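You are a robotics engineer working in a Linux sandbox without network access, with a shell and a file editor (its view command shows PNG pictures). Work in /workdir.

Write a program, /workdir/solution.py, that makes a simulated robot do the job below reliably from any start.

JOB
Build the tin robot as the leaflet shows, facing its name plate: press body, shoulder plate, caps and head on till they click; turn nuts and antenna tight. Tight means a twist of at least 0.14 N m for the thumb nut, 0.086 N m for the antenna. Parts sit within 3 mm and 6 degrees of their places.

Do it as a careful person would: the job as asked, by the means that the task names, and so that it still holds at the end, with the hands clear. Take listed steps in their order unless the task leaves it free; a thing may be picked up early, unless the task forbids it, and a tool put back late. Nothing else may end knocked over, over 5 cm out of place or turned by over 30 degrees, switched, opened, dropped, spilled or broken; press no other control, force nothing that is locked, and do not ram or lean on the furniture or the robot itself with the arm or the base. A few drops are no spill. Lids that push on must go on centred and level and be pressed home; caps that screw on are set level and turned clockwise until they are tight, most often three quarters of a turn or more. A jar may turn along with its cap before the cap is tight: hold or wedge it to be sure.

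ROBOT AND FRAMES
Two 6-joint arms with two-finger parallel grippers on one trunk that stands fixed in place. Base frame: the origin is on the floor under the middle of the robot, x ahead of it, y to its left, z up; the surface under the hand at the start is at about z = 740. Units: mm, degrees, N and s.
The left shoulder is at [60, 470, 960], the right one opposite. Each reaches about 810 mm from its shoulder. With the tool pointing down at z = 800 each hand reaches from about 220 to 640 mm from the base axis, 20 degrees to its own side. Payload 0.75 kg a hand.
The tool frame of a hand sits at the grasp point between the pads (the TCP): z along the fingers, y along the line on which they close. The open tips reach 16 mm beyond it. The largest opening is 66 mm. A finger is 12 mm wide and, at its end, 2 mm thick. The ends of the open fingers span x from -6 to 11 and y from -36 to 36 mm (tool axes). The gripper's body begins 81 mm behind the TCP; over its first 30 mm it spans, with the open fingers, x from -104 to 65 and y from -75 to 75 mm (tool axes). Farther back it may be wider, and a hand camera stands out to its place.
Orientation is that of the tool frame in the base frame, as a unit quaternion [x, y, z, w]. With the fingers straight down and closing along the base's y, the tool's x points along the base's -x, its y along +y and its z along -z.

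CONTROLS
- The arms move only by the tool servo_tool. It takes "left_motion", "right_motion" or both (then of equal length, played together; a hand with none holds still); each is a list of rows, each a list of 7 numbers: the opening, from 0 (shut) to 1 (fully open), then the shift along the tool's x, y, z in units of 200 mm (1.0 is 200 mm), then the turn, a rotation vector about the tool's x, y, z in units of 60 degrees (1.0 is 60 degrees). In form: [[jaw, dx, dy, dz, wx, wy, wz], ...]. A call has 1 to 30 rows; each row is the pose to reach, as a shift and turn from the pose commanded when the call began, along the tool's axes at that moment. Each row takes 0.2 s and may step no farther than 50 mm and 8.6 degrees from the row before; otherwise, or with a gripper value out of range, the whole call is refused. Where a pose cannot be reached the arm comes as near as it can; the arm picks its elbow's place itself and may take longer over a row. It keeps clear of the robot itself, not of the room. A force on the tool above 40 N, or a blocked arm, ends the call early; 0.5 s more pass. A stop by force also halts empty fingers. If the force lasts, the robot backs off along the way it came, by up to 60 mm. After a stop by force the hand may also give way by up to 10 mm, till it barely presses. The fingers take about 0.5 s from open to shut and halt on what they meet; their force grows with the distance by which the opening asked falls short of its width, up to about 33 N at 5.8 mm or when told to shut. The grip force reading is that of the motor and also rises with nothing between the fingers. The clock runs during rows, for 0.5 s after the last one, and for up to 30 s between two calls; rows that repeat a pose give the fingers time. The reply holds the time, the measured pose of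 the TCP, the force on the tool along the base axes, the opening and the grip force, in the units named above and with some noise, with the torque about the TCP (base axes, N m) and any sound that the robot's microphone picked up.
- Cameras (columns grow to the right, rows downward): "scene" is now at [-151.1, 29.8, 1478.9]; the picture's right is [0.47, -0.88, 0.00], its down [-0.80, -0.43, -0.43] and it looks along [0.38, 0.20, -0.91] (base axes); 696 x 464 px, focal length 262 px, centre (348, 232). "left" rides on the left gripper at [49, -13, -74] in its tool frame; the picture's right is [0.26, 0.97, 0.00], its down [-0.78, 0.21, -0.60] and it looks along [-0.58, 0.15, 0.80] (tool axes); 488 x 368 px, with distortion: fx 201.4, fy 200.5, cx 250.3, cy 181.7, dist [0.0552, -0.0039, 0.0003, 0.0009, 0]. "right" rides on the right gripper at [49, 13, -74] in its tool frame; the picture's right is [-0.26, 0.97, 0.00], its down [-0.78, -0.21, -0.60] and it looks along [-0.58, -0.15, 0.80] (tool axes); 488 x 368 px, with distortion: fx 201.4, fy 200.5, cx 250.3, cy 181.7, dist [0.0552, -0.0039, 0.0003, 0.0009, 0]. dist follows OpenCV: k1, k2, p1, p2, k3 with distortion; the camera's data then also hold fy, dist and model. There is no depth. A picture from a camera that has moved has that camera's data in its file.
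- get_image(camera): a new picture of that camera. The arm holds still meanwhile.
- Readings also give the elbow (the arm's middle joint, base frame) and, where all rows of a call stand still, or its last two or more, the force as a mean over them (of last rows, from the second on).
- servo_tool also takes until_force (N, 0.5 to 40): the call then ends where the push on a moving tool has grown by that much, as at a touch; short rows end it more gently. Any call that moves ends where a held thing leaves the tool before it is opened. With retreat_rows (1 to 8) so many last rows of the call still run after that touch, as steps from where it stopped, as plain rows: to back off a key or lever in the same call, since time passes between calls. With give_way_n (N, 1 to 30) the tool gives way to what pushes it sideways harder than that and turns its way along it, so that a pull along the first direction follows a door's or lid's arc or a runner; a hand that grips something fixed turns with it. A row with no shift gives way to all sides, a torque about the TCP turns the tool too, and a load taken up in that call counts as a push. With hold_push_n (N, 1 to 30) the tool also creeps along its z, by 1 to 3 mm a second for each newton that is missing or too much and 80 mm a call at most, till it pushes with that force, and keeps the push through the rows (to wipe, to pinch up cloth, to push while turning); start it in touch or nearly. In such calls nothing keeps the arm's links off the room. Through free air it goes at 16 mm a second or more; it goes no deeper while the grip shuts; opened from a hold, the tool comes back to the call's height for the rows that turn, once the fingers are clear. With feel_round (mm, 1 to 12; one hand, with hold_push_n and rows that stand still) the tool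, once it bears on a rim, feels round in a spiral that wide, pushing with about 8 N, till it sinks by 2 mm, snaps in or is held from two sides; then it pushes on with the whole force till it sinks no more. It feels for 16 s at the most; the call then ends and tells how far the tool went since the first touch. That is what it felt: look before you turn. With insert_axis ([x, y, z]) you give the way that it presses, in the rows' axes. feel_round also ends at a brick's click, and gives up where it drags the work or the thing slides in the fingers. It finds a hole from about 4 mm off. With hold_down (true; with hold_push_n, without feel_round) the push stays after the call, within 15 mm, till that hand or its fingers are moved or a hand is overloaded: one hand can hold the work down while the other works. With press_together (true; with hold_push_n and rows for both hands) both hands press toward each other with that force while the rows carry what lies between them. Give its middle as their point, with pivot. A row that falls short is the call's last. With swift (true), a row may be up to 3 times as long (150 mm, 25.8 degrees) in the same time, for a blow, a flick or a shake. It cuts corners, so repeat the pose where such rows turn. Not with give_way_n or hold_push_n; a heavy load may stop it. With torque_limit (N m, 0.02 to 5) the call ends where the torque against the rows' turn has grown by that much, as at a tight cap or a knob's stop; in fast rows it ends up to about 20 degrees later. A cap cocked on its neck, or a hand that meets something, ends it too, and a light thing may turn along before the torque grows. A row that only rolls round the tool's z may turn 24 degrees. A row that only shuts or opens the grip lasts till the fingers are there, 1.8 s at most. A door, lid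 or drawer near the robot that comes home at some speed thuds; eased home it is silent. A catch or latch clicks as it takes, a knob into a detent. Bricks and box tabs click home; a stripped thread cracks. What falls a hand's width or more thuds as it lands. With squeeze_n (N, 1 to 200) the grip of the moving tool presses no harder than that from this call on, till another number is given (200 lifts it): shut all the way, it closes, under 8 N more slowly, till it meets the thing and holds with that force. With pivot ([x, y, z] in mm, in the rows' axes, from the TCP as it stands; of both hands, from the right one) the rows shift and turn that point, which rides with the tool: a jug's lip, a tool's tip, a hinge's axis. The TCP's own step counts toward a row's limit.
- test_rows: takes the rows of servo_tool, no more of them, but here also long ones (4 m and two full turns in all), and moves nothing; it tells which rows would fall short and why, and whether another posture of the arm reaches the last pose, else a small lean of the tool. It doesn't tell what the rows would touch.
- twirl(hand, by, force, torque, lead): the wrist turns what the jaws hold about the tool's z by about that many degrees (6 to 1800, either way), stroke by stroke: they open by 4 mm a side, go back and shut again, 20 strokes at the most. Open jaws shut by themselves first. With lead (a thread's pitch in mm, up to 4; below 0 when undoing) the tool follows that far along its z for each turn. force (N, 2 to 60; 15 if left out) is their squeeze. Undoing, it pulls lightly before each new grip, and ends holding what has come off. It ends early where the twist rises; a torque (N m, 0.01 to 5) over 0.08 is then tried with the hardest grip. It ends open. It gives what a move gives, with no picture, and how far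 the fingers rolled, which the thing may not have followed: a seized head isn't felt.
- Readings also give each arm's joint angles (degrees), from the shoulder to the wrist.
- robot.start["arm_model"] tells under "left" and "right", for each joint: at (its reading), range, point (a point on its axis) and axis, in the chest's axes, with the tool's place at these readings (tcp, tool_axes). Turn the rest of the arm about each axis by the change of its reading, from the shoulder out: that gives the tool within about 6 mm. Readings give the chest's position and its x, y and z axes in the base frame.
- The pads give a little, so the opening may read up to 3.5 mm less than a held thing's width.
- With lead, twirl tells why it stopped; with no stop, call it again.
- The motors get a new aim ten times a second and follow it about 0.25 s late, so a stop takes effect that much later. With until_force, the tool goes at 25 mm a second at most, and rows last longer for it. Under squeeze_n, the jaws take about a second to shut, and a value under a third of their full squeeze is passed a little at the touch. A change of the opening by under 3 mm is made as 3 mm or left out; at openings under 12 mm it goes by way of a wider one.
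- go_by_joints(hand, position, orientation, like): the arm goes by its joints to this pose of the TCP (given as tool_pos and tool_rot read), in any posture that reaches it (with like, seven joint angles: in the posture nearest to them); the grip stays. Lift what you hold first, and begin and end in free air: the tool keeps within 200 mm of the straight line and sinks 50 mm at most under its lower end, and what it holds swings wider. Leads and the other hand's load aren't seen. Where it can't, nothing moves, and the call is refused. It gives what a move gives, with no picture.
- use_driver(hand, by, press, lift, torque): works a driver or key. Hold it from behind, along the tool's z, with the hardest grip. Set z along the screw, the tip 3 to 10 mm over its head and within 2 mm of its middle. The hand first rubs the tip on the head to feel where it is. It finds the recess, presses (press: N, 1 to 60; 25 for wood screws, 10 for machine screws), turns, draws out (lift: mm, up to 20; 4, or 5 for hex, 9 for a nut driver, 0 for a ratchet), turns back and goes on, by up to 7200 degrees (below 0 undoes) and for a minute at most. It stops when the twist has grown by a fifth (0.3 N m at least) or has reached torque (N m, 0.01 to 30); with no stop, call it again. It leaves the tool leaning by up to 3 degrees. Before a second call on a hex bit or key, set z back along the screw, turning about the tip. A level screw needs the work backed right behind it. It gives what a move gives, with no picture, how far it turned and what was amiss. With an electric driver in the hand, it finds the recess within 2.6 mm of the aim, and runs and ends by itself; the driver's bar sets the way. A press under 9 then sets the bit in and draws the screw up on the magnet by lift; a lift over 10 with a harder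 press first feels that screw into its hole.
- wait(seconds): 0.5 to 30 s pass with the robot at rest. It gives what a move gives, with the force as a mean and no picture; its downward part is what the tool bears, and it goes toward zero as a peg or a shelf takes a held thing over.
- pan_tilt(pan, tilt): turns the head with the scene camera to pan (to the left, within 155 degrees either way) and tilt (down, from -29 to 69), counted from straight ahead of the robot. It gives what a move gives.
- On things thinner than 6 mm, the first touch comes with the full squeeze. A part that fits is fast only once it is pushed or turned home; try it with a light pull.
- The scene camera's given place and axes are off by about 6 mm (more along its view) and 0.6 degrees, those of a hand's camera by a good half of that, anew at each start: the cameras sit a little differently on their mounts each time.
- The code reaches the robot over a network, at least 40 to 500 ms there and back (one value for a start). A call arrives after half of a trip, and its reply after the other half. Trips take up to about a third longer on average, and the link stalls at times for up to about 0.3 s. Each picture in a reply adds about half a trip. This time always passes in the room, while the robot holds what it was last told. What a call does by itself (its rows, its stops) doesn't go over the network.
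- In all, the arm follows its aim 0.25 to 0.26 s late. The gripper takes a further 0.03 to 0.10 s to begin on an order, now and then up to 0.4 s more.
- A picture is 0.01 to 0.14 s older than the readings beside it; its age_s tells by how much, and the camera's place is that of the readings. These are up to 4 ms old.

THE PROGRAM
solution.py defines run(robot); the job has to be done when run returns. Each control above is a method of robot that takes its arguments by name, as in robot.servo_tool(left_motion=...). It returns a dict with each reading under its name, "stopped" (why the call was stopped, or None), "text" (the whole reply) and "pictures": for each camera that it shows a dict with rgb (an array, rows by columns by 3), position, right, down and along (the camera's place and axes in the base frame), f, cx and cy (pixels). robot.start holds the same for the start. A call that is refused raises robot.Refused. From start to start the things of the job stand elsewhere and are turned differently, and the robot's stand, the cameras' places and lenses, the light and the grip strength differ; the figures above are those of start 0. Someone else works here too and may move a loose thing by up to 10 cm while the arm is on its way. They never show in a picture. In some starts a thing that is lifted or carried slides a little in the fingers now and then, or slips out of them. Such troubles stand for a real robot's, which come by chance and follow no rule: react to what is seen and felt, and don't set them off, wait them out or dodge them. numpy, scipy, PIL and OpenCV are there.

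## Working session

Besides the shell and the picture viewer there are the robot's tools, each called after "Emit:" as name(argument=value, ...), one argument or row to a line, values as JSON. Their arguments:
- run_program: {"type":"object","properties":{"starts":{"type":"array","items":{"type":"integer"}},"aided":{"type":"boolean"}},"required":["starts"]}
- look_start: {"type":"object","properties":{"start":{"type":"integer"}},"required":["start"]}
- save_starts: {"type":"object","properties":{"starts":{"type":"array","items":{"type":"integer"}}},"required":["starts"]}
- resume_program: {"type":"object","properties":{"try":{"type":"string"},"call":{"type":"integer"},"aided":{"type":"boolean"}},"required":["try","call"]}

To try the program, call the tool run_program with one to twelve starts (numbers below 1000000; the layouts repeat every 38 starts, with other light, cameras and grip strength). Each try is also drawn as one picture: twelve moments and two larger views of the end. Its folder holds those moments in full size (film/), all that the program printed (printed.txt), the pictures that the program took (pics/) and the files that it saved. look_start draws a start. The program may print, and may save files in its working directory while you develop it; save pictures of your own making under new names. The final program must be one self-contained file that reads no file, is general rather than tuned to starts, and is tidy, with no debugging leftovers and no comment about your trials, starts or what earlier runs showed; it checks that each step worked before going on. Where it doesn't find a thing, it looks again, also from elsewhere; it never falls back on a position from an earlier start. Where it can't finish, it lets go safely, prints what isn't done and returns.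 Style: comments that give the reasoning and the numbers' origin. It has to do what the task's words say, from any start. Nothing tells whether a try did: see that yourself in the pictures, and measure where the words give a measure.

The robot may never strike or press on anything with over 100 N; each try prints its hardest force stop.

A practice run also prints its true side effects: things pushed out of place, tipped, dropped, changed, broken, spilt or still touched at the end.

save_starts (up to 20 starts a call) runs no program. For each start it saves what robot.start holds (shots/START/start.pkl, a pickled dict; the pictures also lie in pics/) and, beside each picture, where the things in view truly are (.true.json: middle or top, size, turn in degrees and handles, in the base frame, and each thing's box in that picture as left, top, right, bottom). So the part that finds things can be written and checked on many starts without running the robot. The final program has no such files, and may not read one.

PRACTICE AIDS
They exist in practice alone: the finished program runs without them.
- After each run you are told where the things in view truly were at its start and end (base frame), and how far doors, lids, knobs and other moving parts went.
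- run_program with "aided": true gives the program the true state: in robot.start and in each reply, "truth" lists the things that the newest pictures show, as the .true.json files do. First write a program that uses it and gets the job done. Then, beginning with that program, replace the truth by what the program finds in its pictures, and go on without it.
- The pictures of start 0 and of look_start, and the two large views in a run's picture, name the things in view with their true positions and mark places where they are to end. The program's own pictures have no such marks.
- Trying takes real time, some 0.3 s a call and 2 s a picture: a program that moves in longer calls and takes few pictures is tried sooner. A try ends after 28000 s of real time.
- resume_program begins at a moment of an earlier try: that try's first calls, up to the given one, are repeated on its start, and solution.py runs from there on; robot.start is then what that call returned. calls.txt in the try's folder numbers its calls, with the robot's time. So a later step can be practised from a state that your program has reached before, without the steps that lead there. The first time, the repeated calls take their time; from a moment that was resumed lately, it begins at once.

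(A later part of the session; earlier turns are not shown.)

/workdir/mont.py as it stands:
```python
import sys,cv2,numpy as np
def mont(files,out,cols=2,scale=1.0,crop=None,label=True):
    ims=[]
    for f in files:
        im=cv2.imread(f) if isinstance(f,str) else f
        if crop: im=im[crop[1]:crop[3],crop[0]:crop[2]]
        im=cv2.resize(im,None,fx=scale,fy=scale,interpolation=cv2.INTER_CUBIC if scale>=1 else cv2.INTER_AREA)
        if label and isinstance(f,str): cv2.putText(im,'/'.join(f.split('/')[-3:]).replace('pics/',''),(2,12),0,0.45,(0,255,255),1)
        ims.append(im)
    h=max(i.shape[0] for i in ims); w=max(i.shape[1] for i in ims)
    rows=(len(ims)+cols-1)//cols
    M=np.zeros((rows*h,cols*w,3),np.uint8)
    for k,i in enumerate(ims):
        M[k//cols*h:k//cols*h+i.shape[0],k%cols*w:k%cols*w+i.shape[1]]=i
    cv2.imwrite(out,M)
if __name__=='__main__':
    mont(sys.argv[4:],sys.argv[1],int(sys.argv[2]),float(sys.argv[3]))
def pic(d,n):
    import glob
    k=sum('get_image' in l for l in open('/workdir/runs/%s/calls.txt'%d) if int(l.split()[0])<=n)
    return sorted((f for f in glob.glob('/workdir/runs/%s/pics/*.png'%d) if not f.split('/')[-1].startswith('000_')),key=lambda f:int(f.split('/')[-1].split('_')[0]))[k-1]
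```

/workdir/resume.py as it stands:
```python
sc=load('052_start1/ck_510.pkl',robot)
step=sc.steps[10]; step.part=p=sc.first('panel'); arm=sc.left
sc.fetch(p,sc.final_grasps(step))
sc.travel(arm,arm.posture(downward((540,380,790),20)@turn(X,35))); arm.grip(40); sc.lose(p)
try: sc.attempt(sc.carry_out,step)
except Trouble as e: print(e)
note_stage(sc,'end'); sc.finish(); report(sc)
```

```bash
cd /workdir; cat xp.py; cat devsol.py; cat f.sh; cat tr.py; ls runs | tail -15
```

```text
# helpers for experiments
import dev
from dev import *
import pickle as _p
class G: every={}; n=0; t0=time.time(); quiet=False
def note(*a):
    if not G.quiet: open('out.txt','a').write('%d '%G.n+' '.join('%.2f'%x if isinstance(x,float) else str(x) for x in a)+'\n')
def note_joints(arm):
    if G.quiet: return
    import re
    T,ax,pt=arm.linkage.frames(arm.q); M=np.array(eval(re.search(arm.side+r'_ft_torque: (\[.*?\])',arm.text).group(1)))
    tau=np.cross(ax,T[:3,3]-pt)@arm.force/1000+ax@M
    open('joints.txt','a').write(' '.join('%.3f'%x for x in np.r_[G.n,arm.side=='left',arm.sure,arm.q,arm.aim,arm.lean,tau])+'\n')
def note_fit(sc,viewers,views,parts,found,seen,jump):
    if G.quiet: return
    note('    fit',''.join(v.side[0] for v in viewers),' '.join('%s %.2f/%d'%(p.kind,found[p],seen[p]) for p in parts),'jump %.1f'%jump)
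    for v,S in zip(viewers,views): cv2.imwrite('ov_%04d%s.jpg'%(G.n,v.side[0]),overlay(S,2,False))
def note_drafts(view,blob,best):
    note('    blob',len(blob),view.ground(blob.mean(0),12)[0][:2].round(),' | '.join('%s %s %d g%d q%.2f l%d'%(d.part.kind,'xyz'[np.abs(d.rest[2,:3]).argmax()]+'+-'[int(d.rest[2,:3].sum()<0)],heading((d.P@inv(d.rest))[:3,0]),d.gain,d.quality,d.lead) for d in sorted(best,key=lambda d:-d.lead)[:3]))
def note_error(e):
    if not isinstance(e,Trouble):
        import traceback; note('EXCEPTION',traceback.format_exc())
def note_view(sc,arm,point):
    if not G.quiet: sc.truth=sc.robot.truth; save(sc,'view',point)
def note_stage(sc,tag):
    if G.quiet: return
    sc.truth=sc.robot.truth; save(sc,tag)
    k=tag.split()[-1]
    if sc.truth and tag.startswith('done'):
        for cam in ('left',): 
            note('   truth',[(np.round(to_step(inv(truth_pose(st)[1])@truth_pose(t)[1]),1).tolist()) for st in sc.truth if st['name']=='robot stand' for t in sc.truth if NAME.get(t['name'])==k and t['foot_top_z'][0]>750])
def report(sc):
    seen={}
    def grab(cam):
        sc.robot.get_image(camera=cam)
        for t in sc.robot.truth or []: seen[t['name'],tuple(np.round(t['centre']))]=t
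    grab('scene'); st=sc.built('stand')
    for arm,yaw,z in ((sc.left,0,200),(sc.right,0,200)):
        p=st.T[:3,3]+z*Z; f=heading(p-arm.linkage.shoulder)
        for pitch,d in product((45,30,60),(200,240,280)):
            q=arm.posture(sc.aimed(arm,p,downward(p,f+yaw,pitch),d,(0,-.5)))
            if q is not None and sc.gaps(arm,arm.balls(q),sc.obstacles()).min()>15:
                sc.travel(arm,q,66); grab(arm.side); sc.park(arm); break
    json.dump(list(seen.values()),open('final.json','w'))
for _k in ('note_error','note_stage','note','note_joints','note_fit','note_drafts','note_view'): setattr(dev,_k,globals()[_k])
class Rec:
    "wraps the robot: counts calls and logs"
    def __init__(s,robot,n0=0): s.r=robot; s.start=robot.start; s.Refused=robot.Refused; G.n=n0; s.truth=robot.start.get('truth'); s.log=open('log.txt','a'); s.last=robot.start
    def __getattr__(s,k):
        f=getattr(s.r,k)
        def call(**kw):
            t0=time.time()
            try: r=f(**kw)
            except s.Refused as e:
                note('REFUSED',k,e); raise
            G.n+=1; s.last=r
            if r.get('truth'):
                s.truth=r['truth']
                for t in r['truth']: G.every[t['name'],tuple(np.round(t['centre']))]=t
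            t=r['text']; s.log.write('#%d %s %s real %.1f\n%s\n'%(G.n,k,{a:(b if 'motion' not in a else len(b)) for a,b in kw.items()},time.time()-t0,t if k!='get_image' else '')); s.log.flush()
            extra=[l for l in t.split('\n') if l and k!='get_image' and not l.startswith(('time_s','left_','right_','chest','head pan','left joints allow','right joints allow'))]
            if extra: note('  >>',k,' | '.join(extra)[:400])
            return r
        return call
class _P(_p.Pickler):
    def persistent_id(s,o):
        if isinstance(o,Rec): return 'robot'
        if o is Finder.UNKNOWN: return 'unknown'
        if isinstance(o,Shape):
            for k,v in SHAPES.items():
                if o is v: return 'shape:'+k
        if isinstance(o,Grip):
            for k,v in GRIPS.items():
                if o in v: return 'grip:%s:%d'%(k,v.index(o))
class _U(_p.Unpickler):
    def persistent_load(s,i): return s.robot if i=='robot' else Finder.UNKNOWN if i=='unknown' else SHAPES[i[6:]] if i[0]=='s' else GRIPS[i.split(':')[1]][int(i.split(':')[2])]
def save(obj,tag='',point=None):
    obj.point=point
    for a in obj.arms: a.picture.maps={}
    _P(open('ck_%d.pkl'%G.n,'wb')).dump((G.n,obj)); note('CHECKPOINT',tag,'real %.0f'%(time.time()-G.t0))
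def load(path,robot=None):
    u=_U(open('/workdir/runs/'+path,'rb')); u.robot=robot; G.n,obj=u.load()
    new=[Step(*s) for s in STEPS]
    for a,b in zip(getattr(obj,'steps',[]),new):
        a.__dict__.update({k:v for k,v in b.__dict__.items() if k not in('part','spin','done','begun') and (k!='pushes' or k not in a.__dict__)}); a.__dict__.setdefault('begun',False)
    for a in obj.arms: a.__dict__.setdefault('clicked',False); a.__dict__.setdefault('thudded',False); a.__dict__.setdefault('calls',0); a.__dict__.setdefault('stops',0); a.picture.maps={}
    if hasattr(obj.left,'grasp') and not hasattr(obj.left.grasp.grip,'flat'): obj.left.grasp.grip.flat=False; obj.left.grasp.grip.short=0
    for p in obj.kit: p.__dict__.setdefault('ups',RESTS[p.kind][:1]); p.__dict__.setdefault('doubted',False); p.__dict__.setdefault('misses',0); p.__dict__.setdefault('whence',np.zeros(3))
    return obj
def stub(sc,things,extra=()):
    for n,T in [truth_pose(t) for t in things if t['name'] in NAME]+list(extra):
        if n not in('key','panel'): sc.lay(Part(n),T)
def hull(pts): return ConvexHull(np.array(pts,float)).equations
class Aided(Builder):
    def seek(s,arm,part):
        c=[truth_pose(t)[1] for t in s.robot.truth if NAME.get(t['name'])==part.kind]
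        note('SEEK',part.kind,len(c))
        if c and part.host is None: s.lay(part,min(c,key=lambda T:np.linalg.norm(T[:3,3]-part.T[:3,3])))
        s.fit([arm],[part],(12,8,4,2),30)
def setup4(robot):
    sc=Aided(robot); R=lambda k,up,x,y,yaw:(k,shift(x,y)@turn(Z,yaw)@resting(SHAPES[k],np.array(up,float)))
    things=json.load(open('/workdir/shots/4/pics/000_scene.true.json'))['things']
    stub(sc,things,[R('shoulder',Z,328.4,-37.9,65),R('head',Y,364+3,-385-7,-30),R('cap',Z,534,-101,0),R('cap',Z,640,-215,0),R('antenna',Y,594,-110,66),R('rack',Z,635.3,361.8,-84)])
    rack=sc.parts[-1]
    for n,T in [truth_pose(t) for t in things]:
        if n in('key','panel'): sc.put(Part(n),rack,inv(rack.T)@T,[1,.5,.5,2,1,1])
    sc.parts[0].built=True
    sc.fixtures=[(shift(712,156,740),LEAFLET)]; sc.table=hull([(270,-620),(270,790),(980,790),(980,-620)])
    sc.steps=[Step(*s) for s in STEPS]
    return sc
def nearest(sc,step):
    step.part=min((p for p in sc.parts if p.kind==step.kind and not p.built),key=lambda p:np.linalg.norm(p.centre-sc.left.linkage.shoulder))
def do(sc,k):
    step=sc.steps[k]; nearest(sc,step); sc.fetch(step.part,sc.final_grasps(step)); save(sc,'held %d %s'%(k,step.kind))
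    v=sc.put_on(step); save(sc,'in %d'%k)
    if step.finish=='screw': sc.screw(step)
    else:
        if step.finish=='press': sc.press(step)
        sc.leave(step,v)
    save(sc,'done %d %s'%(k,step.kind))
def why(sc,arm,part,g,P=None,obs=None):
    P=part.T if P is None else P; T=sc.tool_for(P,g); q=arm.posture(T)
    if q is None: return 'ik'
    way=[q]+[arm.posture(U,q,2.0) for U in (T@shift(0,0,-20),T@shift(0,0,-sc.BACK),raised(T,30))]
    if any(p is None for p in way): return 'ik2'
    b=np.concatenate([arm.balls(p,g.gape) for p in way[:3]])
    o=['low %.1f self %.1f'%(b[:,2].min()-740,part.shape.gaps(apply(inv(P),b[:,:3]),b[:,3]).min())]
    for p in sc.parts:
        d=p.shape.gaps(apply(inv(p.T),b[:,:3]),b[:,3]).min()
        if d<6 and p is not part: o.append('%s %.1f'%(p.kind,d))
    o.append('fix %.1f'%min(s.gaps(apply(inv(U),b[:,:3]),b[:,3]).min() for U,s in sc.fixtures)); o.append('tab %.1f'%(b[:,2]-b[:,3]-740)[b[:,3]>=5].min())
    return ' '.join(o)
def why_seat(sc,step,g):
    arm=sc.left; out=[]
    for spin in range(0,360,max(REPEAT.get(step.kind,360),90)):
        way=[arm.posture(sc.goal(step,d,spin)@g.H,None,3.) for d in (step.gates[0]+20,step.gates[0],step.gates[0]/2,0)]
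        if any(q is None for q in way): out.append('ik'); continue
        b=np.concatenate([arm.balls(q,g.grip.width+6) for q in way])
        out.append(str([(p.kind,round(float(d),1)) for p in sc.parts if p is not step.part for d in [p.shape.gaps(apply(inv(p.T),b[:,:3]),b[:,3]).min()] if d<4]))
    return out
def dry(sc,verbose=True):
    fin=lambda g:g.grip.final and not g.tilt; moves=0; fails=[]; t0=time.time()
    site=sc.choose_site(); st=sc.built('stand'); cor=sc.corridor(st.T[:2,3],site)
    if np.linalg.norm(site-st.T[:2,3])>=25:
        for p in sc.loose():
            if sc.within(p,cor):
                try: a,g,P=sc.next_move(p,[g for g in grasps(p.kind) if fin(g)],cor); sc.lay(p,P); moves+=1
                except Trouble as e: fails.append('clear '+p.kind)
        sc.lay(st,shift(*(site-st.T[:2,3]))@st.T)
    clear=moves
    for step in sc.steps:
        nearest(sc,step); t=time.time(); f=sc.final_grasps(step); p=step.part
        try:
            for n in range(5):
                a,g,P=sc.next_move(p,f)
                if verbose: print(step.kind,a.side,g.grip.centre,g.spin,g.tilt,p.centre,P is not None and P[:3,3],'%.1f'%(time.time()-t))
                if P is None: break
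                sc.lay(p,P); moves+=1
            else: fails.append('loop '+p.kind)
        except Trouble as e:
            fails.append(p.kind)
            if verbose:
                print(e,p.centre,time.time()-t)
                for g in grasps(p.kind):
                    if (g.tilt==0 or p.T[2,2]<.5 and abs(g.tilt) in (40,50)) and g.spin%180==0 and verbose>1: print('    ',g.grip.centre,g.spin,g.tilt,[why(sc,a,p,g) for a in sc.arms],why_seat(sc,step,g) if g.tilt==0 else '')
        sc.put(p,sc.built(step.host),step.seat,np.ones(6)); p.built=True
    return site,clear,moves,fails,round(time.time()-t0)
def tr(robot,name,sc=None):
    robot.get_image(camera='right'); 
    note('TRUTH',[(t['centre'],t['yaw'],t['tilt'],t['foot_top_z']) for t in robot.truth if name in t['name']])
import sys; sys.path.insert(0,'/workdir')
from xp import *
def run(robot):
    if robot.start['time_s']>1:
        exec(open('/workdir/resume.py').read(),dict(globals(),robot=Rec(robot))); return
    sc=Job(Rec(robot)); n=int(os.getcwd().split('start')[-1])
    if 4180<=n<4300:
        sc.attempt(lambda: sc.take_stock(sc.kit)); save(sc,'stock'); json.dump(list(G.every.values()),open('/workdir/lay/%d.json'%(n%38),'w'))
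        os.system('cp ck_%d.pkl /workdir/lay/%d.pkl; rm -f ck_*.pkl'%(G.n,n%38)); robot.pan_tilt(pan=150,tilt=-25); return
    if 1000<=n<2000:
        exec(open('/workdir/e4.py').read(),globals())
        K=['leg','cap','motor','foot','crown','arm','head','nut','antenna','hip','body','ring','shoulder']; k=(n*7)%13
        droptest(sc,(K[k:]+K[:k])*2,n)
    else:
        if 2000<=n<3000:
            old=Builder.press
            Builder.press=lambda s,step,T: None if s.left.held else old(s,step,T)
        if 5000<=n<6000:
            old=Builder.press
            Builder.press=lambda s,step,T: None if step.pushes<3 and step in (s.steps[7],s.steps[14],s.steps[17]) else old(s,step,T)
        old2=Job.carry_out; once=[]
        def hook(s,step):
            if 3000<=n<3500 and step.kind=='nut' and not once:
                once.append(1); p=s.choose(step); s.lay(p,p.T@shift(0,0,14)@UNDER); note('HOOK nut flipped in the model')
            if 3500<=n<3800 and step.kind=='shoulder' and not once:
                once.append(1); k=s.steps[9]; s.hover(k); s.take_hold(k); a=s.left; a.grip(0)
                a.glide(shift(*(s.goal(k)[:3,0]*75))@a.T,step=6); a.grip(30); a.glide(raised(a.T,60)); note('HOOK key dropped')
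            return old2(s,step)
        Job.carry_out=hook
        sc.run()
    note_stage(sc,'end'); report(sc)
f () 
{ 
    awk -v a=$2 -v b=$3 '$1>=a && $1<=b' runs/070_start$1/out.txt | grep -v 'stops so far' | sed 's/  */ /g' | cut -c1-${4:-190}
}
"truth of one kind at each checkpoint of a run: tr.py dir kind [from to]"
from xp import *
import glob,re
d,kind=sys.argv[1:3]; a,b=(int(x) for x in sys.argv[3:5]) if len(sys.argv)>3 else (0,1e9); last=None
for n in sorted(int(re.findall(r'ck_(\d+)',f)[0]) for f in glob.glob('runs/%s/ck_*.pkl'%d)):
    if not a<=n<=b: continue
    sc=load('%s/ck_%d.pkl'%(d,n))
    t=[(np.round(t['centre']).tolist(),t['yaw'],t['tilt']) for t in sc.truth or [] if NAME.get(t['name'])==kind]
    m=[(p.centre.round().tolist(),round(heading(p.T[:3,0])),p.T[2,:3].round(1).tolist()) for p in sc.parts if p.kind==kind]
    if (t,m)!=last: print(n,'true',t,'model',m)
    last=(t,m)
068_start66
069_start116
069_start117
070_start118
070_start124
070_start125
070_start126
070_start139
070_start143
070_start145
070_start146
070_start147
070_start151
070_start3010
070_start5025
```

```bash
cd /workdir; . ./f.sh; f 124 0 130 200 | head -230
```

```text
0 camera left [ 0.83 0.49 -2.93 -0.25 -0.04 -0.17] [0.82 0.81 0.8 0.8 0.8 0.8 0.74 0.64 0.41]
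0 camera right [-4.58 3.33 -3.07 -0.01 -0.18 0.15] [0.79 0.79 0.79 0.78 0.76 0.44 0.4 0.32 0.3 ]
6 lead [322.06 433.48 752. ] 20 0 ['stand', 'foot', 'foot', 'leg']
8 CHECKPOINT view real 36
8 blob 1383 [331. 418.] motor z+ -8 g1415 q0.90 l123 | motor z+ 171 g1330 q0.84 l-123
8 fit l motor 0.81/64 jump 0.9
8 found motor [323.95 410.82 757.1 ] [0. 0. 1.] -7.04
8 blob 1348 [280. 333.] leg z+ 3 g1496 q0.61 l99
8 fit l leg 0.21/65 jump 0.2
8 blob 576 [339. 282.] nut z+ -1 g534 q0.77 l34 | cap z+ 1 g491 q0.71 l-34
8 fit l nut 0.29/36 jump 0.1
8 lead [341.35 454.05 752. ] 20 1 ['stand', 'foot', 'foot', 'leg']
10 CHECKPOINT view real 43
10 fit l motor 0.78/59 jump 0.6
10 blob 8344 [337. 666.] 
10 blob 959 [338. 267.] nut z+ 0 g910 q0.82 l60 | cap z+ 5 g833 q0.76 l-60
10 fit l nut 0.85/53 jump 0.1
10 found nut [338.59 264.24 747.2 ] [0. 0. 1.] -1.02
10 blob 757 [401. 260.] 
10 lead [280.45 364.76 752. ] 19 1 ['stand', 'foot', 'foot', 'leg']
12 CHECKPOINT view real 47
12 fit l motor 0.77/55 nut 0.86/14 jump 1.0
12 blob 5087 [204. 268.] 
12 blob 666 [282. 330.] leg z+ 0 g753 q0.66 l99
12 fit l leg 0.77/44 jump 0.2
12 found leg [273.78 336.96 763.25] [ 0. -0. 1.] 0.81
12 blob 2154 [203. 294.] 
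12 lead [330.17 288.77 752. ] 18 1 ['stand', 'foot', 'foot', 'leg']
14 CHECKPOINT view real 54
14 fit l motor 0.81/95 leg 0.83/30 nut 0.85/27 jump 0.8
14 blob 6814 [480. 256.] body y+ -140 g5743 q0.93 l17 | body y+ 39 g5733 q0.92 l-17 | body y+ -50 g5586 q0.82 l-326
14 fit l body 0.79/97 jump 0.9
14 found body [439.7 269.42 767.98] [-0. 1. -0.] -140.88
14 blob 350 [209. 135.] leg z+ 1 g383 q0.96 l94 | antenna y+ -136 g248 q0.98 l-94
14 lead [431.23 326.11 752. ] 17 1 ['stand', 'foot', 'foot', 'leg']
16 CHECKPOINT view real 61
16 fit l body 0.80/105 jump 1.5
16 blob 5622 [370. 150.] hip z+ 133 g5528 q0.84 l221 | hip z+ 108 g5202 q0.83 l-221
16 blob 2595 [566. 239.] rack z+ -98 g3153 q0.74 l416 | rack z+ 81 g2852 q0.67 l-416 | rack z+ 52 g2018 q0.45 l-1628
16 blob 142 [351. 175.] 
16 lead [563.37 238.7 752. ] 16 0 ['stand', 'foot', 'foot', 'leg']
18 CHECKPOINT view real 71
18 blob 7115 [561. 227.] rack z+ -97 g8360 q0.90 l621 | rack z+ 82 g7769 q0.84 l-621
18 way round rack 141.96 74.86
18 fit l key 0.77/52 panel 0.82/45 rack 0.79/147 jump 1.6
18 found rack [563.54 223.14 753.32] [-0. 0. 1.] -97.83
18 blob 1110 [489. 109.] ring z+ 2 g1356 q0.70 l1049 | leg z+ 0 g650 q0.21 l-1049
18 fit l ring 0.70/84 jump 0.1
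18 found ring [490.24 105.92 745.4 ] [0. 0. 1.] 1.63
18 blob 419 [634. 368.] nut z+ 0 g344 q0.76 l15 | cap z+ 0 g323 q0.73 l-15
18 fit l nut 0.85/32 jump 0.1
18 found nut [634.69 367.29 747.2 ] [0. 0. 1.] 0.55
18 lead [572.83 315.89 752. ] 15 3 ['stand', 'foot', 'foot', 'leg']
20 CHECKPOINT view real 80
20 fit l rack 0.82/141 key 0.78/66 panel 0.82/47 nut 0.85/26 jump 1.3
20 lead [634.64 391.75 752. ] 14 1 ['stand', 'foot', 'foot', 'leg']
22 CHECKPOINT view real 86
22 fit l nut 0.85/29 jump 0.3
22 blob 1773 [586. 275.] 
22 lead [358.11 147.45 752. ] 13 1 ['stand', 'foot', 'foot', 'leg']
24 CHECKPOINT view real 92
24 fit l rack 0.84/40 body 0.86/114 key 0.00/0 panel 0.78/35 ring 0.75/37 jump 0.9
24 blob 4316 [359. 141.] hip z+ 124 g5078 q0.99 l99
24 fit l hip 0.81/199 jump 0.3
24 found hip [365.64 135.35 745.51] [-0. -0. 1.] 124.85
24 blob 1193 [252. -59.] leg z+ 0 g619 q0.42 l99 | foot z+ -170 g1641 q0.58 l-99 | foot z+ 9 g1385 q0.49 l-215
24 blob 748 [209. 15.] leg z+ 0 g731 q0.95 l99
24 lead [341.45 184.77 752. ] 13 1 ['stand', 'foot', 'foot', 'leg']
26 CHECKPOINT view real 101
26 fit l rack 0.81/27 body 0.83/90 hip 0.82/151 key 0.69/11 panel 0.00/0 ring 0.71/34 nut 0.84/40 nut 0.83/28 jump 1.3
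26 blob 1475 [208. 54.] 
26 lead [331.35 -22.91 752. ] 12 0 ['stand', 'foot', 'foot', 'leg']
29 CHECKPOINT view real 108
29 fit l ring 0.78/66 jump 0.7
29 blob 4118 [432. -56.] stand z+ -91 g7265 q0.84 l39 | stand z+ 179 g6877 q0.80 l-39 | stand z+ 88 g7138 q0.84 l-193
29 blob 2581 [258. -73.] foot z+ -170 g2608 q0.86 l396 | foot z+ 9 g2165 q0.72 l-396
29 blob 2412 [381. 108.] hip z+ 117 g2871 q0.83 l150 | motor z+ 41 g2524 q0.89 l-150 | motor z+ -134 g2379 q0.90 l-238
29 blob 2098 [330. -30.] foot z+ -138 g2066 q0.89 l293 | foot z+ 41 g1844 q0.80 l-293
29 fit l foot 0.82/115 jump 0.5
29 found foot [332.55 -32.83 748.44] [ 0. -0. 1.] -137.67
29 blob 1632 [207. -93.] 
29 blob 158 [ 325. -163.] cap z+ 0 g271 q0.89 l15 | nut z+ 0 g253 q0.82 l-15
29 blob 160 [399. -51.] 
29 lead [324.18 7.07 752. ] 12 1 ['stand', 'foot', 'leg', 'shoulder']
31 CHECKPOINT view real 119
31 fit l hip 0.76/148 foot 0.85/100 ring 0.76/57 jump 1.7
31 blob 4122 [438. -59.] stand z+ -91 g6135 q0.84 l180 | stand z+ 88 g5990 q0.82 l-180
31 blob 1707 [207. -68.] 
31 blob 1620 [255. -68.] foot z+ -170 g1919 q0.75 l182 | foot z+ 9 g1666 q0.65 l-182 | foot z+ -146 g1401 q0.56 l-449
31 blob 131 [400. -53.] 
31 lead [257.76 -69.05 752. ] 11 0 ['stand', 'foot', 'leg', 'shoulder']
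33 CHECKPOINT view real 125
33 fit l foot 0.84/129 jump 0.5
33 blob 4701 [444. -25.] stand z+ -91 g8195 q0.78 l93 | stand z+ 88 g8102 q0.78 l-93
33 blob 2112 [259. -76.] foot z+ -171 g2119 q0.90 l306 | foot z+ 8 g1845 q0.78 l-306
33 fit l foot 0.85/100 jump 0.1
33 found foot [259.32 -78.55 748.45] [-0. -0. 1.] -170.58
33 blob 1695 [202. -63.] 
33 blob 258 [ 320. -168.] cap z+ 0 g218 q0.85 l13 | nut z+ 0 g191 q0.78 l-13
33 fit l cap 0.86/15 jump 0.0
33 found cap [ 322.04 -171.86 747.84] [-0. -0. 1.] 0.10
33 blob 221 [399. -43.] 
33 blob 778 [202. -38.] 
33 lead [261.65 -37.5 752. ] 10 2 ['stand', 'leg', 'shoulder', 'arm']
35 CHECKPOINT view real 135
35 fit l foot 0.81/100 foot 0.83/109 cap 0.86/13 jump 0.4
35 blob 2801 [369. 107.] hip z+ 124 g3595 q0.96 l576 | motor z+ 104 g2851 q0.94 l-576 | motor z+ 175 g2826 q0.94 l-592
35 blob 1800 [441. -9.] 
35 blob 1698 [203. -39.] 
35 blob 257 [ 410. -110.] leg z+ -1 g396 q0.52 l161 | ring z+ 2 g342 q0.83 l-161 | antenna y+ 177 g156 q0.62 l-282
35 blob 713 [202. -14.] 
35 lead [447.65 -45.71 752. ] 9 0 ['stand', 'leg', 'shoulder', 'arm']
37 CHECKPOINT view real 143
37 fit l ring 0.75/78 cap 0.86/32 jump 0.5
37 blob 12373 [442. -43.] stand z+ -91 g14488 q0.86 l386 | stand z+ 88 g14361 q0.86 l-386
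37 way round stand 59.63 -22.57
37 fit l stand 0.66/183 jump 0.7
37 found stand [451.07 -56.88 791.26] [0. 0. 1.] -91.43
37 blob 182 [356. -50.] antenna y+ -150 g55 q0.16 l50 | antenna y+ 29 g106 q0.97 l-50 | antenna y+ 92 g105 q0.97 l-52
37 lead [ 560.49 -163.78 752. ] 8 0 ['leg', 'shoulder', 'arm', 'arm']
40 CHECKPOINT view real 155
40 blob 12437 [478. -35.] 
40 blob 2070 [ 554. -237.] arm z+ -106 g1938 q0.69 l996 | arm z+ 73 g1126 q0.41 l-996
40 fit r arm 0.73/62 jump 0.9
40 found arm [ 563.87 -248.05 747.9 ] [-0. -0. 1.] -106.65
40 blob 974 [ 564. -159.] crown z+ 0 g902 q0.93 l635 | cap z+ 0 g436 q0.95 l-635
40 fit r crown 0.26/30 jump 0.3
40 blob 7605 [476. -19.] 
42 CHECKPOINT view real 165
42 fit r stand 0.23/104 arm 0.38/62 foot 0.04/3 jump 3.2
42 phantom arm [ 568.05 -248.51 747.9 ]
42 blob 3020 [ 582. -251.] arm z+ -108 g3251 q0.73 l940 | arm z+ -87 g1551 q0.79 l-940 | arm z+ 71 g1930 q0.43 l-1488
42 blob 819 [ 584. -169.] crown z+ -1 g665 q0.86 l448 | cap z+ -1 g364 q0.95 l-448 | nut z+ -1 g364 q0.91 l-459
42 fit r crown 0.85/31 jump 1.5
42 found crown [ 577.57 -169.11 745.01] [-0. 0. 1.] -2.26
42 blob 1020 [ 609. -258.] 
42 blob 416 [ 547. -237.] 
42 lead [ 559.78 -247.51 752. ] 7 1 ['leg', 'shoulder', 'arm', 'arm']
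44 CHECKPOINT view real 172
44 fit r crown 0.83/24 jump 0.6
44 blob 5998 [493. -80.] 
44 blob 1651 [ 562. -249.] arm z+ -108 g1518 q0.72 l744 | arm z+ 71 g923 q0.45 l-744
44 fit r arm 0.69/52 jump 0.1
44 found arm [ 567.46 -250.3 747.9 ] [-0. 0. 1.] -108.66
44 lead [ 381.43 -324.04 752. ] 8 1 ['leg', 'shoulder', 'arm', 'cap']
46 CHECKPOINT view real 179
46 fit r stand 0.18/1 arm 0.72/32 cap 0.08/32 jump 3.0
46 blob 5024 [ 412. -399.] shoulder z+ 3 g6228 q0.87 l99
46 fit r shoulder 0.73/165 jump 1.4
46 found shoulder [ 437.13 -397.76 757.68] [-0. -0. 1.] 4.22
46 blob 1477 [ 434. -522.] arm z+ -53 g1460 q0.66 l678 | arm z+ 126 g864 q0.42 l-678
46 blob 969 [ 344. -191.] 
46 blob 754 [ 332. -156.] cap z+ 0 g759 q0.95 l47 | nut z+ 1 g708 q0.89 l-47
46 fit r cap 0.86/29 jump 0.1
46 found cap [ 331.51 -152.94 747.84] [0. 0. 1.] -0.74
46 blob 576 [ 353. -261.] cap z+ 0 g583 q0.99 l43 | nut z+ 0 g524 q0.93 l-43
46 fit r cap 0.86/22 jump 0.1
46 found cap [ 352.88 -259.99 747.84] [-0. 0. 1.] 1.12
46 blob 439 [ 390. -317.] antenna y+ -110 g400 q0.87 l246 | antenna y+ 69 g131 q0.25 l-246
46 fit r antenna 0.78/42 jump 0.1
46 found antenna [ 389.7 -317.17 747.29] [-0. 0.99 -0.14] -109.94
46 blob 176 [ 410. -524.] 
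46 blob 778 [ 443. -516.] 
46 lead [ 337.18 -276.03 752. ] 8 4 ['leg', 'arm', 'head']
48 CHECKPOINT view real 188
48 fit r stand 0.22/152 shoulder 0.63/184 foot 0.00/0 foot 0.10/82 antenna 0.68/38 cap 0.00/0 cap 0.85/17 jump 3.3
48 blob 1364 [270. -76.] foot z+ -175 g1537 q0.86 l215 | foot z+ 102 g1884 q0.63 l-215 | foot z+ -77 g1802 q0.61 l-562
48 blob 511 [ 353. -198.] leg z+ 0 g544 q0.47 l99
48 blob 279 [ 217. -131.] 
48 lead [ 349.71 -225.04 752. ] 6 2 ['leg', 'arm', 'head']
50 CHECKPOINT view real 195
50 fit r stand 0.17/178 shoulder 0.63/294 hip 0.00/0 arm 0.19/2 foot 0.00/0 foot 0.09/173 antenna 0.65/52 cap 0.77/17 cap 0.73/17 jump 2.7
50 phantom foot [255.56 -86.25 748.44]
50 blob 2895 [270. -62.] foot z+ -170 g2857 q0.83 l461 | foot z+ 9 g2552 q0.74 l-461 | foot z+ 97 g1933 q0.56 l-1494
50 blob 666 [ 350. -204.] leg z+ 0 g723 q0.64 l99
50 fit r leg 0.77/43 jump 0.3
50 found leg [ 342.65 -210.27 763.26] [-0. -0. 1.] -1.68
50 blob 289 [219. -93.] antenna y+ -174 g363 q0.83 l229 | antenna y+ 5 g49 q0.30 l-229
50 lead [ 312.78 -168.21 752. ] 7 1 ['foot', 'arm', 'head']
52 CHECKPOINT view real 199
52 fit r stand 0.12/168 arm 0.00/0 foot 0.11/77 leg 0.73/46 antenna 0.67/60 cap 0.76/16 cap 0.83/24 jump 3.8
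52 blob 4667 [210. -83.] 
52 blob 1128 [347. -19.] foot z+ -138 g1134 q0.79 l124 | foot z+ 41 g1094 q0.77 l-124
52 blob 282 [263. -85.] 
52 blob 1933 [ 211. -121.] 
52 lead [ 358.91 -318.62 752. ] 6 1 ['foot', 'arm', 'head']
54 CHECKPOINT view real 204
54 fit r stand 0.09/15 shoulder 0.71/115 leg 0.64/29 antenna 0.72/43 cap 0.86/19 cap 0.85/18 jump 1.1
54 blob 1762 [ 429. -533.] arm z+ -52 g1573 q0.68 l716 | arm z+ 127 g937 q0.42 l-716
54 blob 625 [ 449. -520.] 
54 blob 124 [ 398. -548.] 
54 lead [ 373.03 -434.68 752. ] 5 1 ['foot', 'arm', 'head']
56 CHECKPOINT view real 208
56 fit r shoulder 0.74/171 arm 0.45/4 antenna 0.77/39 crown 0.00/0 cap 0.85/35 jump 0.9
56 blob 709 [ 404. -554.] antenna y+ -56 g243 q0.64 l84 | antenna y+ 123 g75 q0.18 l-84
56 lead [ 263.29 -407.25 752. ] 4 1 ['foot', 'arm', 'head']
58 CHECKPOINT view real 212
58 fit r shoulder 0.66/129 leg 0.00/0 antenna 0.63/35 cap 0.00/0 cap 0.00/0 jump 1.4
58 blob 14216 [ 203. -394.] stand z+ 90 g4029 q0.48 l0 | stand z+ -89 g4029 q0.48 l0 | rack z+ 89 g3449 q0.38 l-997
58 blob 2877 [ 270. -389.] head y+ 67 g3193 q0.90 l1374 | head y+ -112 g1257 q0.38 l-1374
58 fit r head 0.79/55 jump 0.1
58 found head [ 274.05 -392.83 760.8 ] [ 0. 1. -0.] 66.70
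58 blob 2673 [ 202. -307.] 
58 lead [ 260.31 -436.49 752. ] 4 2 ['foot', 'arm']
61 CHECKPOINT view real 217
61 fit r shoulder 0.67/128 head 0.79/62 leg 0.00/0 antenna 0.63/27 cap 0.00/0 jump 0.7
61 blob 13048 [ 204. -447.] rack z+ -90 g4530 q0.43 l18 | rack z+ 89 g4370 q0.42 l-18
61 blob 1542 [ 204. -333.] 
61 lead [ 415.19 -547.25 752. ] 3 1 ['foot', 'arm']
63 CHECKPOINT view real 221
63 fit r shoulder 0.60/215 jump 1.0
63 blob 6415 [ 352. -760.] 
63 blob 1653 [ 425. -541.] arm z+ -52 g1577 q0.72 l764 | arm z+ 127 g907 q0.42 l-764
63 fit r arm 0.71/57 jump 0.2
63 found arm [ 426.2 -540.4 747.91] [0. 0. 1.] -52.45
63 blob 1150 [ 314. -753.] 
63 blob 194 [ 411. -743.] 
63 blob 84 [ 378. -736.] 
63 lead [ 382.09 -574.97 752. ] 3 2 ['foot']
65 CHECKPOINT view real 226
65 fit r shoulder 0.65/133 arm 0.62/30 jump 1.0
65 blob 7606 [ 293. -761.] rack z+ -3 g3395 q0.46 l516 | rack z+ 176 g3304 q0.44 l-516
65 blob 118 [ 354. -753.] 
65 lead [447.95 12.55 752. ] 2 1 ['foot']
67 CHECKPOINT view real 232
67 jump 7.36 ['stand', 'body', 'hip', 'crown', 'ring', 'nut']
67 fit r stand 0.26/275 body 0.80/27 hip 0.13/162 crown 0.85/45 ring 0.15/37 nut 0.00/0 jump 3.3
67 blob 1734 [456. 13.] 
67 blob 1624 [361. 133.] hip z+ 124 g2835 q0.66 l99
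67 blob 446 [509. -77.] 
```

```bash
cd /workdir; . ./f.sh; f 143 150 250 200 | grep -v ' blob ' | head -150; python tr.py 070_start143 stand 100 260
```

```text
150 fit l ring 0.71/91 jump 0.4
151 grasp miss [ 1.14 0.53 -0.13 -0.01 0.03 -0.05] [ 1.8 -0.5 2.6] [ 0.03 -0.04 0.06 0.01 -0.02 0.04]
154 fit l ring 0.62/99 jump 0.6
154 in hand [ 1.27 0.7 0.28 -0.83 0.07 0.11] 28.40
156 fit l ring 0.63/97 jump 0.4
156 in hand [ 1.33 0.73 0.1 -0.84 0.4 0.15] 28.40
157 set down miss [ 0.48 0.02 0.27 0.07 -0.15 0.06] [-1.2 1.4 7.5]
159 drag [-56.63 58.84 0. ] 225 20 0.02
161 fit l stand 0.69/252 jump 1.1
162 grasp miss [ 0.84 0.03 0.57 0.32 0.09 -0.45] [ 0.9 -0.9 1.6] [ 0.04 -0.1 0.18 0.1 -0.14 0.12]
169 fit l stand 0.31/148 jump 1.6
169 fit l rack 0.82/79 shoulder 0.36/3 arm 0.76/33 head 0.82/90 key 0.66/44 panel 0.74/18 motor 0.80/88 leg 0.79/20 ring 0.78/64 nut 0.84/8 jump 0.7
169 way round stand 90.90 49.60
169 fit l stand 0.80/150 jump 0.3
169 found stand [423.21 211.81 791.26] [0. 0. 1.] -66.84
169 site [390. 230.] [390. 230.] [423.25 211.82] -66.84
169 drag [-33.25 18.18 0. ] 45 -20 0.12
171 fit l stand 0.49/329 jump 2.4
171 fit l arm 0.70/37 head 0.76/55 leg 0.00/0 cap 0.00/0 nut 0.85/18 jump 1.6
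171 CHECKPOINT TROUBLE the stand is not where it was real 448
177 lead [486.58 260.43 752. ] 2 0 ['stand']
179 CHECKPOINT view real 458
179 fit l rack 0.81/99 key 0.69/44 panel 0.81/34 foot 0.73/87 leg 0.00/0 ring 0.76/80 cap 0.00/0 nut 0.84/25 jump 0.4
181 CHECKPOINT view real 464
181 fit l foot 0.69/27 motor 0.78/30 leg 0.74/55 cap 0.86/29 nut 0.65/19 jump 0.7
181 way round stand 100.44 51.12
181 fit l stand 0.67/287 jump 0.6
181 found stand [423.75 211.66 791.28] [0. 0. 1.] -66.78
181 site [390. 230.] [390. 230.] [423.76 211.66] -66.78
181 drag [-33.76 18.34 0. ] 45 -20 0.12
183 fit l stand 0.49/327 jump 2.6
183 fit l arm 0.73/37 head 0.75/56 leg 0.00/0 cap 0.00/0 nut 0.81/23 jump 1.6
183 CHECKPOINT TROUBLE the stand is not where it was real 474
189 lead [487.3 261.39 752. ] 2 0 ['stand']
191 CHECKPOINT view real 484
191 fit l rack 0.81/98 key 0.71/45 panel 0.80/38 foot 0.73/88 leg 0.00/0 ring 0.76/80 cap 0.00/0 nut 0.84/26 jump 0.4
193 CHECKPOINT view real 491
193 fit l foot 0.67/26 motor 0.77/28 leg 0.73/64 cap 0.86/29 nut 0.64/19 jump 0.7
193 way round stand 106.32 61.02
193 fit l stand 0.69/285 jump 0.4
193 found stand [423.85 211.64 791.27] [0. 0. 1.] -66.81
193 site [390. 230.] [390. 230.] [423.87 211.64] -66.81
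193 drag [-33.87 18.36 0. ] 45 -20 0.12
196 fit l stand 0.49/329 jump 2.3
196 fit l arm 0.69/37 head 0.75/56 leg 0.00/0 cap 0.00/0 nut 0.86/17 jump 2.0
196 CHECKPOINT TROUBLE the stand is not where it was real 499
202 lead [487.3 261.39 752. ] 2 0 ['stand']
204 CHECKPOINT view real 509
204 fit l rack 0.81/99 key 0.67/45 panel 0.83/35 foot 0.73/88 leg 0.00/0 ring 0.75/80 cap 0.00/0 nut 0.84/25 jump 0.4
206 CHECKPOINT view real 515
206 fit l foot 0.74/21 motor 0.79/28 leg 0.71/65 cap 0.86/30 nut 0.67/20 jump 0.7
206 way round stand 102.99 53.27
206 fit l stand 0.68/290 jump 0.7
206 found stand [423.84 211.45 791.28] [0. 0. 1.] -66.81
206 site [390. 230.] [390. 230.] [423.87 211.42] -66.81
206 drag [-33.87 18.58 0. ] 45 -20 0.12
208 fit l stand 0.48/328 jump 2.4
208 fit l arm 0.74/38 head 0.75/57 leg 0.00/0 cap 0.00/0 nut 0.85/20 jump 1.7
208 CHECKPOINT TROUBLE the stand is not where it was real 524
214 lead [417.21 209.82 752. ] 1 0 ['stand']
216 CHECKPOINT view real 535
216 fit l rack 0.83/92 shoulder 0.00/0 arm 0.68/28 head 0.79/99 key 0.68/50 foot 0.72/70 motor 0.81/62 leg 0.77/19 ring 0.78/42 nut 0.00/0 jump 1.0
218 CHECKPOINT view real 541
218 fit l hip 0.82/79 foot 0.00/0 motor 0.78/15 leg 0.72/59 cap 0.86/29 nut 0.82/19 jump 0.6
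218 way round stand 90.33 48.51
218 fit l stand 0.66/281 jump 0.4
218 found stand [423.78 211.47 791.28] [0. 0. 1.] -66.89
218 site [390. 230.] [390. 230.] [423.79 211.48] -66.89
218 drag [-33.79 18.52 0. ] 45 -20 0.12
220 fit l stand 0.48/329 jump 2.5
220 fit l arm 0.71/37 head 0.76/57 leg 0.00/0 cap 0.00/0 nut 0.85/19 jump 1.9
220 CHECKPOINT TROUBLE the stand is not where it was real 548
227 lead [417.06 209.62 752. ] 1 0 ['stand']
229 CHECKPOINT view real 558
229 fit l rack 0.83/93 shoulder 0.00/0 arm 0.69/31 head 0.79/102 key 0.65/52 foot 0.71/69 motor 0.80/61 leg 0.75/19 ring 0.78/42 nut 0.00/0 jump 0.9
231 CHECKPOINT view real 565
231 fit l hip 0.81/78 foot 0.00/0 motor 0.80/14 leg 0.71/59 cap 0.86/29 nut 0.82/19 jump 0.3
231 way round stand 90.75 40.75
231 fit l stand 0.66/281 jump 0.4
231 found stand [423.67 211.57 791.28] [0. 0. 1.] -66.93
231 site [390. 230.] [390. 230.] [423.69 211.58] -66.93
231 drag [-33.69 18.42 0. ] 45 -20 0.12
233 fit l stand 0.49/327 jump 2.2
233 fit l arm 0.75/37 head 0.75/55 leg 0.00/0 cap 0.00/0 nut 0.85/19 jump 1.4
233 CHECKPOINT TROUBLE the stand is not where it was real 576
239 lead [417.2 209.68 752. ] 1 0 ['stand']
241 CHECKPOINT view real 586
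241 fit l rack 0.83/92 shoulder 0.00/0 arm 0.72/33 head 0.79/101 key 0.66/51 foot 0.71/69 motor 0.80/59 leg 0.78/19 ring 0.79/38 nut 0.00/0 jump 0.9
243 CHECKPOINT view real 592
243 fit l hip 0.81/75 foot 0.18/1 motor 0.80/16 leg 0.71/59 cap 0.86/29 nut 0.83/17 jump 0.5
243 way round stand 92.48 41.39
243 fit l stand 0.67/277 jump 0.4
243 found stand [423.66 211.51 791.28] [-0. 0. 1.] -66.98
243 site [390. 230.] [390. 230.] [423.67 211.52] -66.98
243 drag [-33.67 18.48 0. ] 45 -20 0.12
245 fit l stand 0.48/327 jump 2.3
245 fit l arm 0.73/37 head 0.75/59 leg 0.00/0 cap 0.00/0 nut 0.85/18 jump 1.4
245 CHECKPOINT TROUBLE the stand is not where it was real 601
100 true [([464.0, 150.0, 790.0], -90.0, 0)] model [([467.0, 151.0, 791.0], -90, [-0.0, -0.0, 1.0])]
123 true [([464.0, 150.0, 790.0], -90.0, 0)] model [([466.0, 151.0, 791.0], -90, [-0.0, -0.0, 1.0])]
129 true [([464.0, 150.0, 790.0], -90.0, 0)] model [([467.0, 151.0, 791.0], -90, [-0.0, -0.0, 1.0])]
171 true [([421.0, 210.0, 790.0], -67.0, 0)] model []
```

```bash
cd /workdir; python -c "
from mont import *
mont(['runs/070_start143/ov_0169l.jpg','runs/070_start143/ov_0171l.jpg'],'v/a.png',2,0.8)"; ls runs/070_start143/pics | head -3; grep -c 'stand is not where' runs/070_*/printed.txt runs/068_*/printed.txt
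```

```text
000_left.json
000_left.png
000_right.json
runs/070_start118/printed.txt:0
runs/070_start124/printed.txt:3
runs/070_start125/printed.txt:0
runs/070_start126/printed.txt:0
runs/070_start139/printed.txt:1
runs/070_start143/printed.txt:8
runs/070_start145/printed.txt:1
runs/070_start146/printed.txt:0
runs/070_start147/printed.txt:0
runs/070_start151/printed.txt:2
runs/070_start3010/printed.txt:0
runs/070_start5025/printed.txt:1
runs/068_start3018/printed.txt:1
runs/068_start3514/printed.txt:0
runs/068_start57/printed.txt:0
runs/068_start60/printed.txt:0
runs/068_start61/printed.txt:0
runs/068_start64/printed.txt:2
runs/068_start65/printed.txt:0
runs/068_start66/printed.txt:1
```

View /workdir/v/a.png

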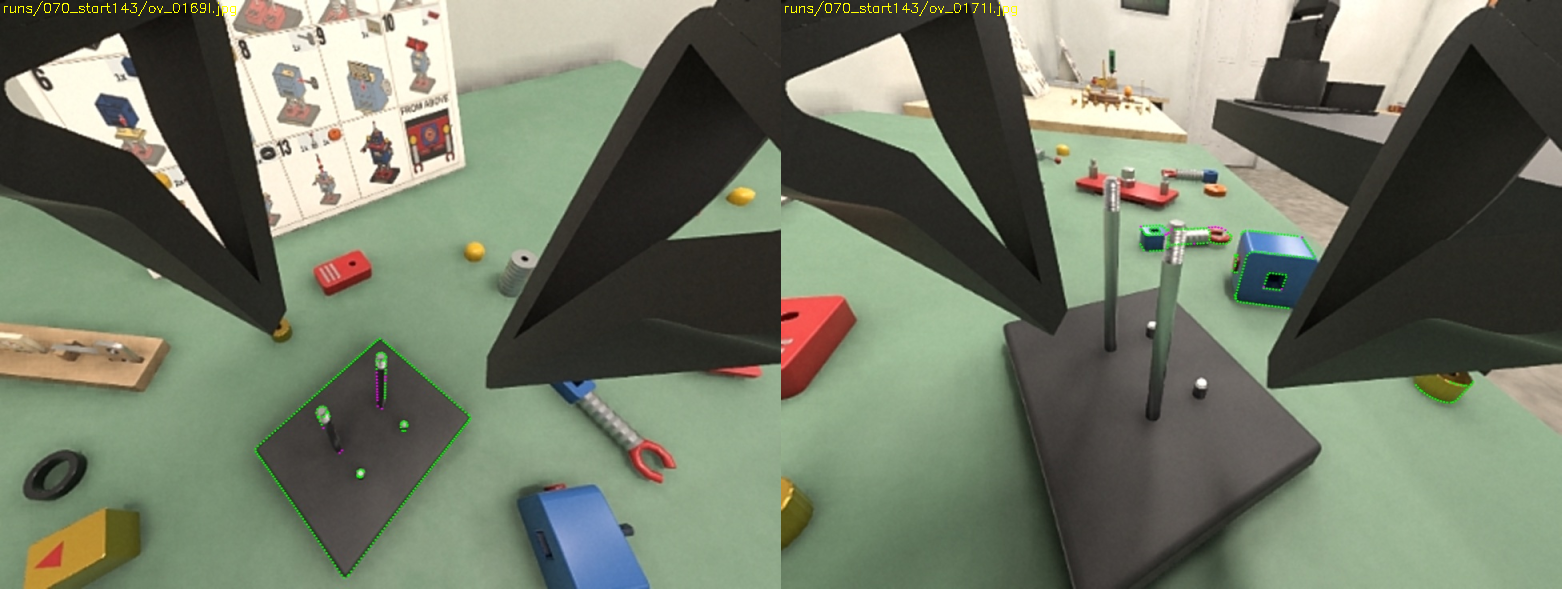

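```bash
cd /workdir; for s in 070_start139 070_start145 070_start151 070_start5025 068_start3018 068_start64 068_start66; do echo == $s; grep -B5 'TROUBLE the stand is not' runs/$s/out.txt | grep -v ' blob ' | sed 's/  */ /g' | cut -c1-200; done; . ./f.sh; grep -B4 'TROUBLE the arm is not' runs/070_start126/out.txt | sed 's/  */ /g' | cut -c1-200
```

```text
== 070_start139
122 grasp miss [-0.92 -0.67 -0.86 0.19 -0.12 -0.86] [-5.4 8.4 1.8] [ 0.08 0.08 -0.02 0.06 0.01 0.08]
128 fit l stand 0.23/168 jump 1.5
128 fit l rack 0.83/80 hip 0.75/142 key 0.67/35 panel 0.76/9 leg 0.60/82 antenna 0.68/40 nut 0.84/41 jump 1.5
128 CHECKPOINT TROUBLE the stand is not where it was real 395
== 070_start145
109 grasp miss [-1.45 0.64 0.53 -0.22 0.17 -0.92] [-5.7 7.8 2.2] [ 0.07 -0.05 0.15 0.11 -0.08 0.14]
115 fit l stand 0.18/169 jump 0.8
115 fit l rack 0.83/54 shoulder 0.61/22 key 0.50/6 panel 0.75/45 leg 0.67/27 ring 0.73/70 nut 0.84/28 jump 0.9
115 CHECKPOINT TROUBLE the stand is not where it was real 319
== 070_start151
260 >> servo_tool stops so far: 1, the hardest at 46 N
260 stroke 6.69 [ 0.81 -2.8 2.22] 0.00 -136.31 0.06 False
261 >> servo_tool stops so far: 1, the hardest at 46 N
262 >> servo_tool stops so far: 1, the hardest at 46 N
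263 fit l stand 0.13/88 foot 0.08/23 leg 0.03/4 leg 0.00/0 hip 0.16/108 nut 0.29/63 jump 5.5
263 CHECKPOINT TROUBLE the stand is not where it was real 701
--
269 CHECKPOINT TROUBLE the stand is not where it was real 711
== 070_start5025
95 fit l key 0.68/37 panel 0.71/7 leg 0.80/38 leg 0.82/42 nut 0.86/31 jump 0.5
95 CHECKPOINT TROUBLE the stand is not where it was real 316
== 068_start3018
153 grasp miss [-1.21 0.17 1.19 -0.14 -0.07 0.09] [-3. 4.3 1.8] [ 0.1 -0.04 0.17 0.11 -0.25 -0.02]
160 fit l stand 0.15/163 jump 0.7
160 fit l rack 0.82/75 arm 0.00/0 key 0.66/37 panel 0.75/14 foot 0.84/40 leg 0.77/37 leg 0.81/12 cap 0.00/0 nut 0.00/0 jump 1.0
160 CHECKPOINT TROUBLE the stand is not where it was real 404
== 068_start64
103 fit l stand 0.19/159 jump 2.8
103 fit l arm 0.79/57 key 0.66/60 leg 0.68/38 leg 0.74/47 ring 0.75/62 jump 1.8
103 CHECKPOINT TROUBLE the stand is not where it was real 239
--
115 grasp miss [-1.73 -0.35 -0.92 0.2 0.1 -0.51] [-5.6 6.9 1.1] [ 0.06 -0. 0.07 0.02 -0.02 0.16]
121 fit l stand 0.20/172 jump 1.1
121 fit l rack 0.83/51 arm 0.00/0 key 0.37/5 panel 0.78/46 foot 0.83/118 leg 0.76/25 antenna 0.68/54 ring 0.00/0 nut 0.85/35 jump 1.6
121 CHECKPOINT TROUBLE the stand is not where it was real 269
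== 068_start66
89 grasp miss [ 1.35 -0.75 1.29 -0.06 0.07 -0.07] [-7.1 9.7 1.3] [-0.03 0.02 -0.17 0.1 0.12 -0.13]
96 fit l stand 0.13/165 jump 0.9
96 fit l hip 0.72/135 panel 0.00/0 foot 0.71/110 foot 0.00/0 motor 0.83/23 leg 0.22/2 jump 0.6
96 CHECKPOINT TROUBLE the stand is not where it was real 221
677 fit r antenna 0.63/71 cap 0.85/40 cap 0.85/14 jump 5.5
677 blob 1480 [ 675. -272.] arm z- -29 g1197 q0.71 l788 | arm z- 150 g218 q0.14 l-788
677 fit r arm 0.56/41 jump 0.4
677 blob 1030 [ 669. -282.] 
677 CHECKPOINT TROUBLE the arm is not where it was real 1806
--
695 fit r arm 0.33/70 jump 3.1
695 fit r antenna 0.73/45 cap 0.84/55 cap 0.85/34 jump 4.8
695 blob 2949 [ 674. -274.] 
695 blob 2145 [ 670. -281.] 
695 CHECKPOINT TROUBLE the arm is not where it was real 1828
--
710 fit r arm 0.42/46 jump 5.4
710 fit r antenna 0.62/75 cap 0.83/38 cap 0.79/10 jump 5.5
710 blob 1447 [ 676. -271.] 
710 blob 1009 [ 670. -281.] 
710 CHECKPOINT TROUBLE the arm is not where it was real 1848
```

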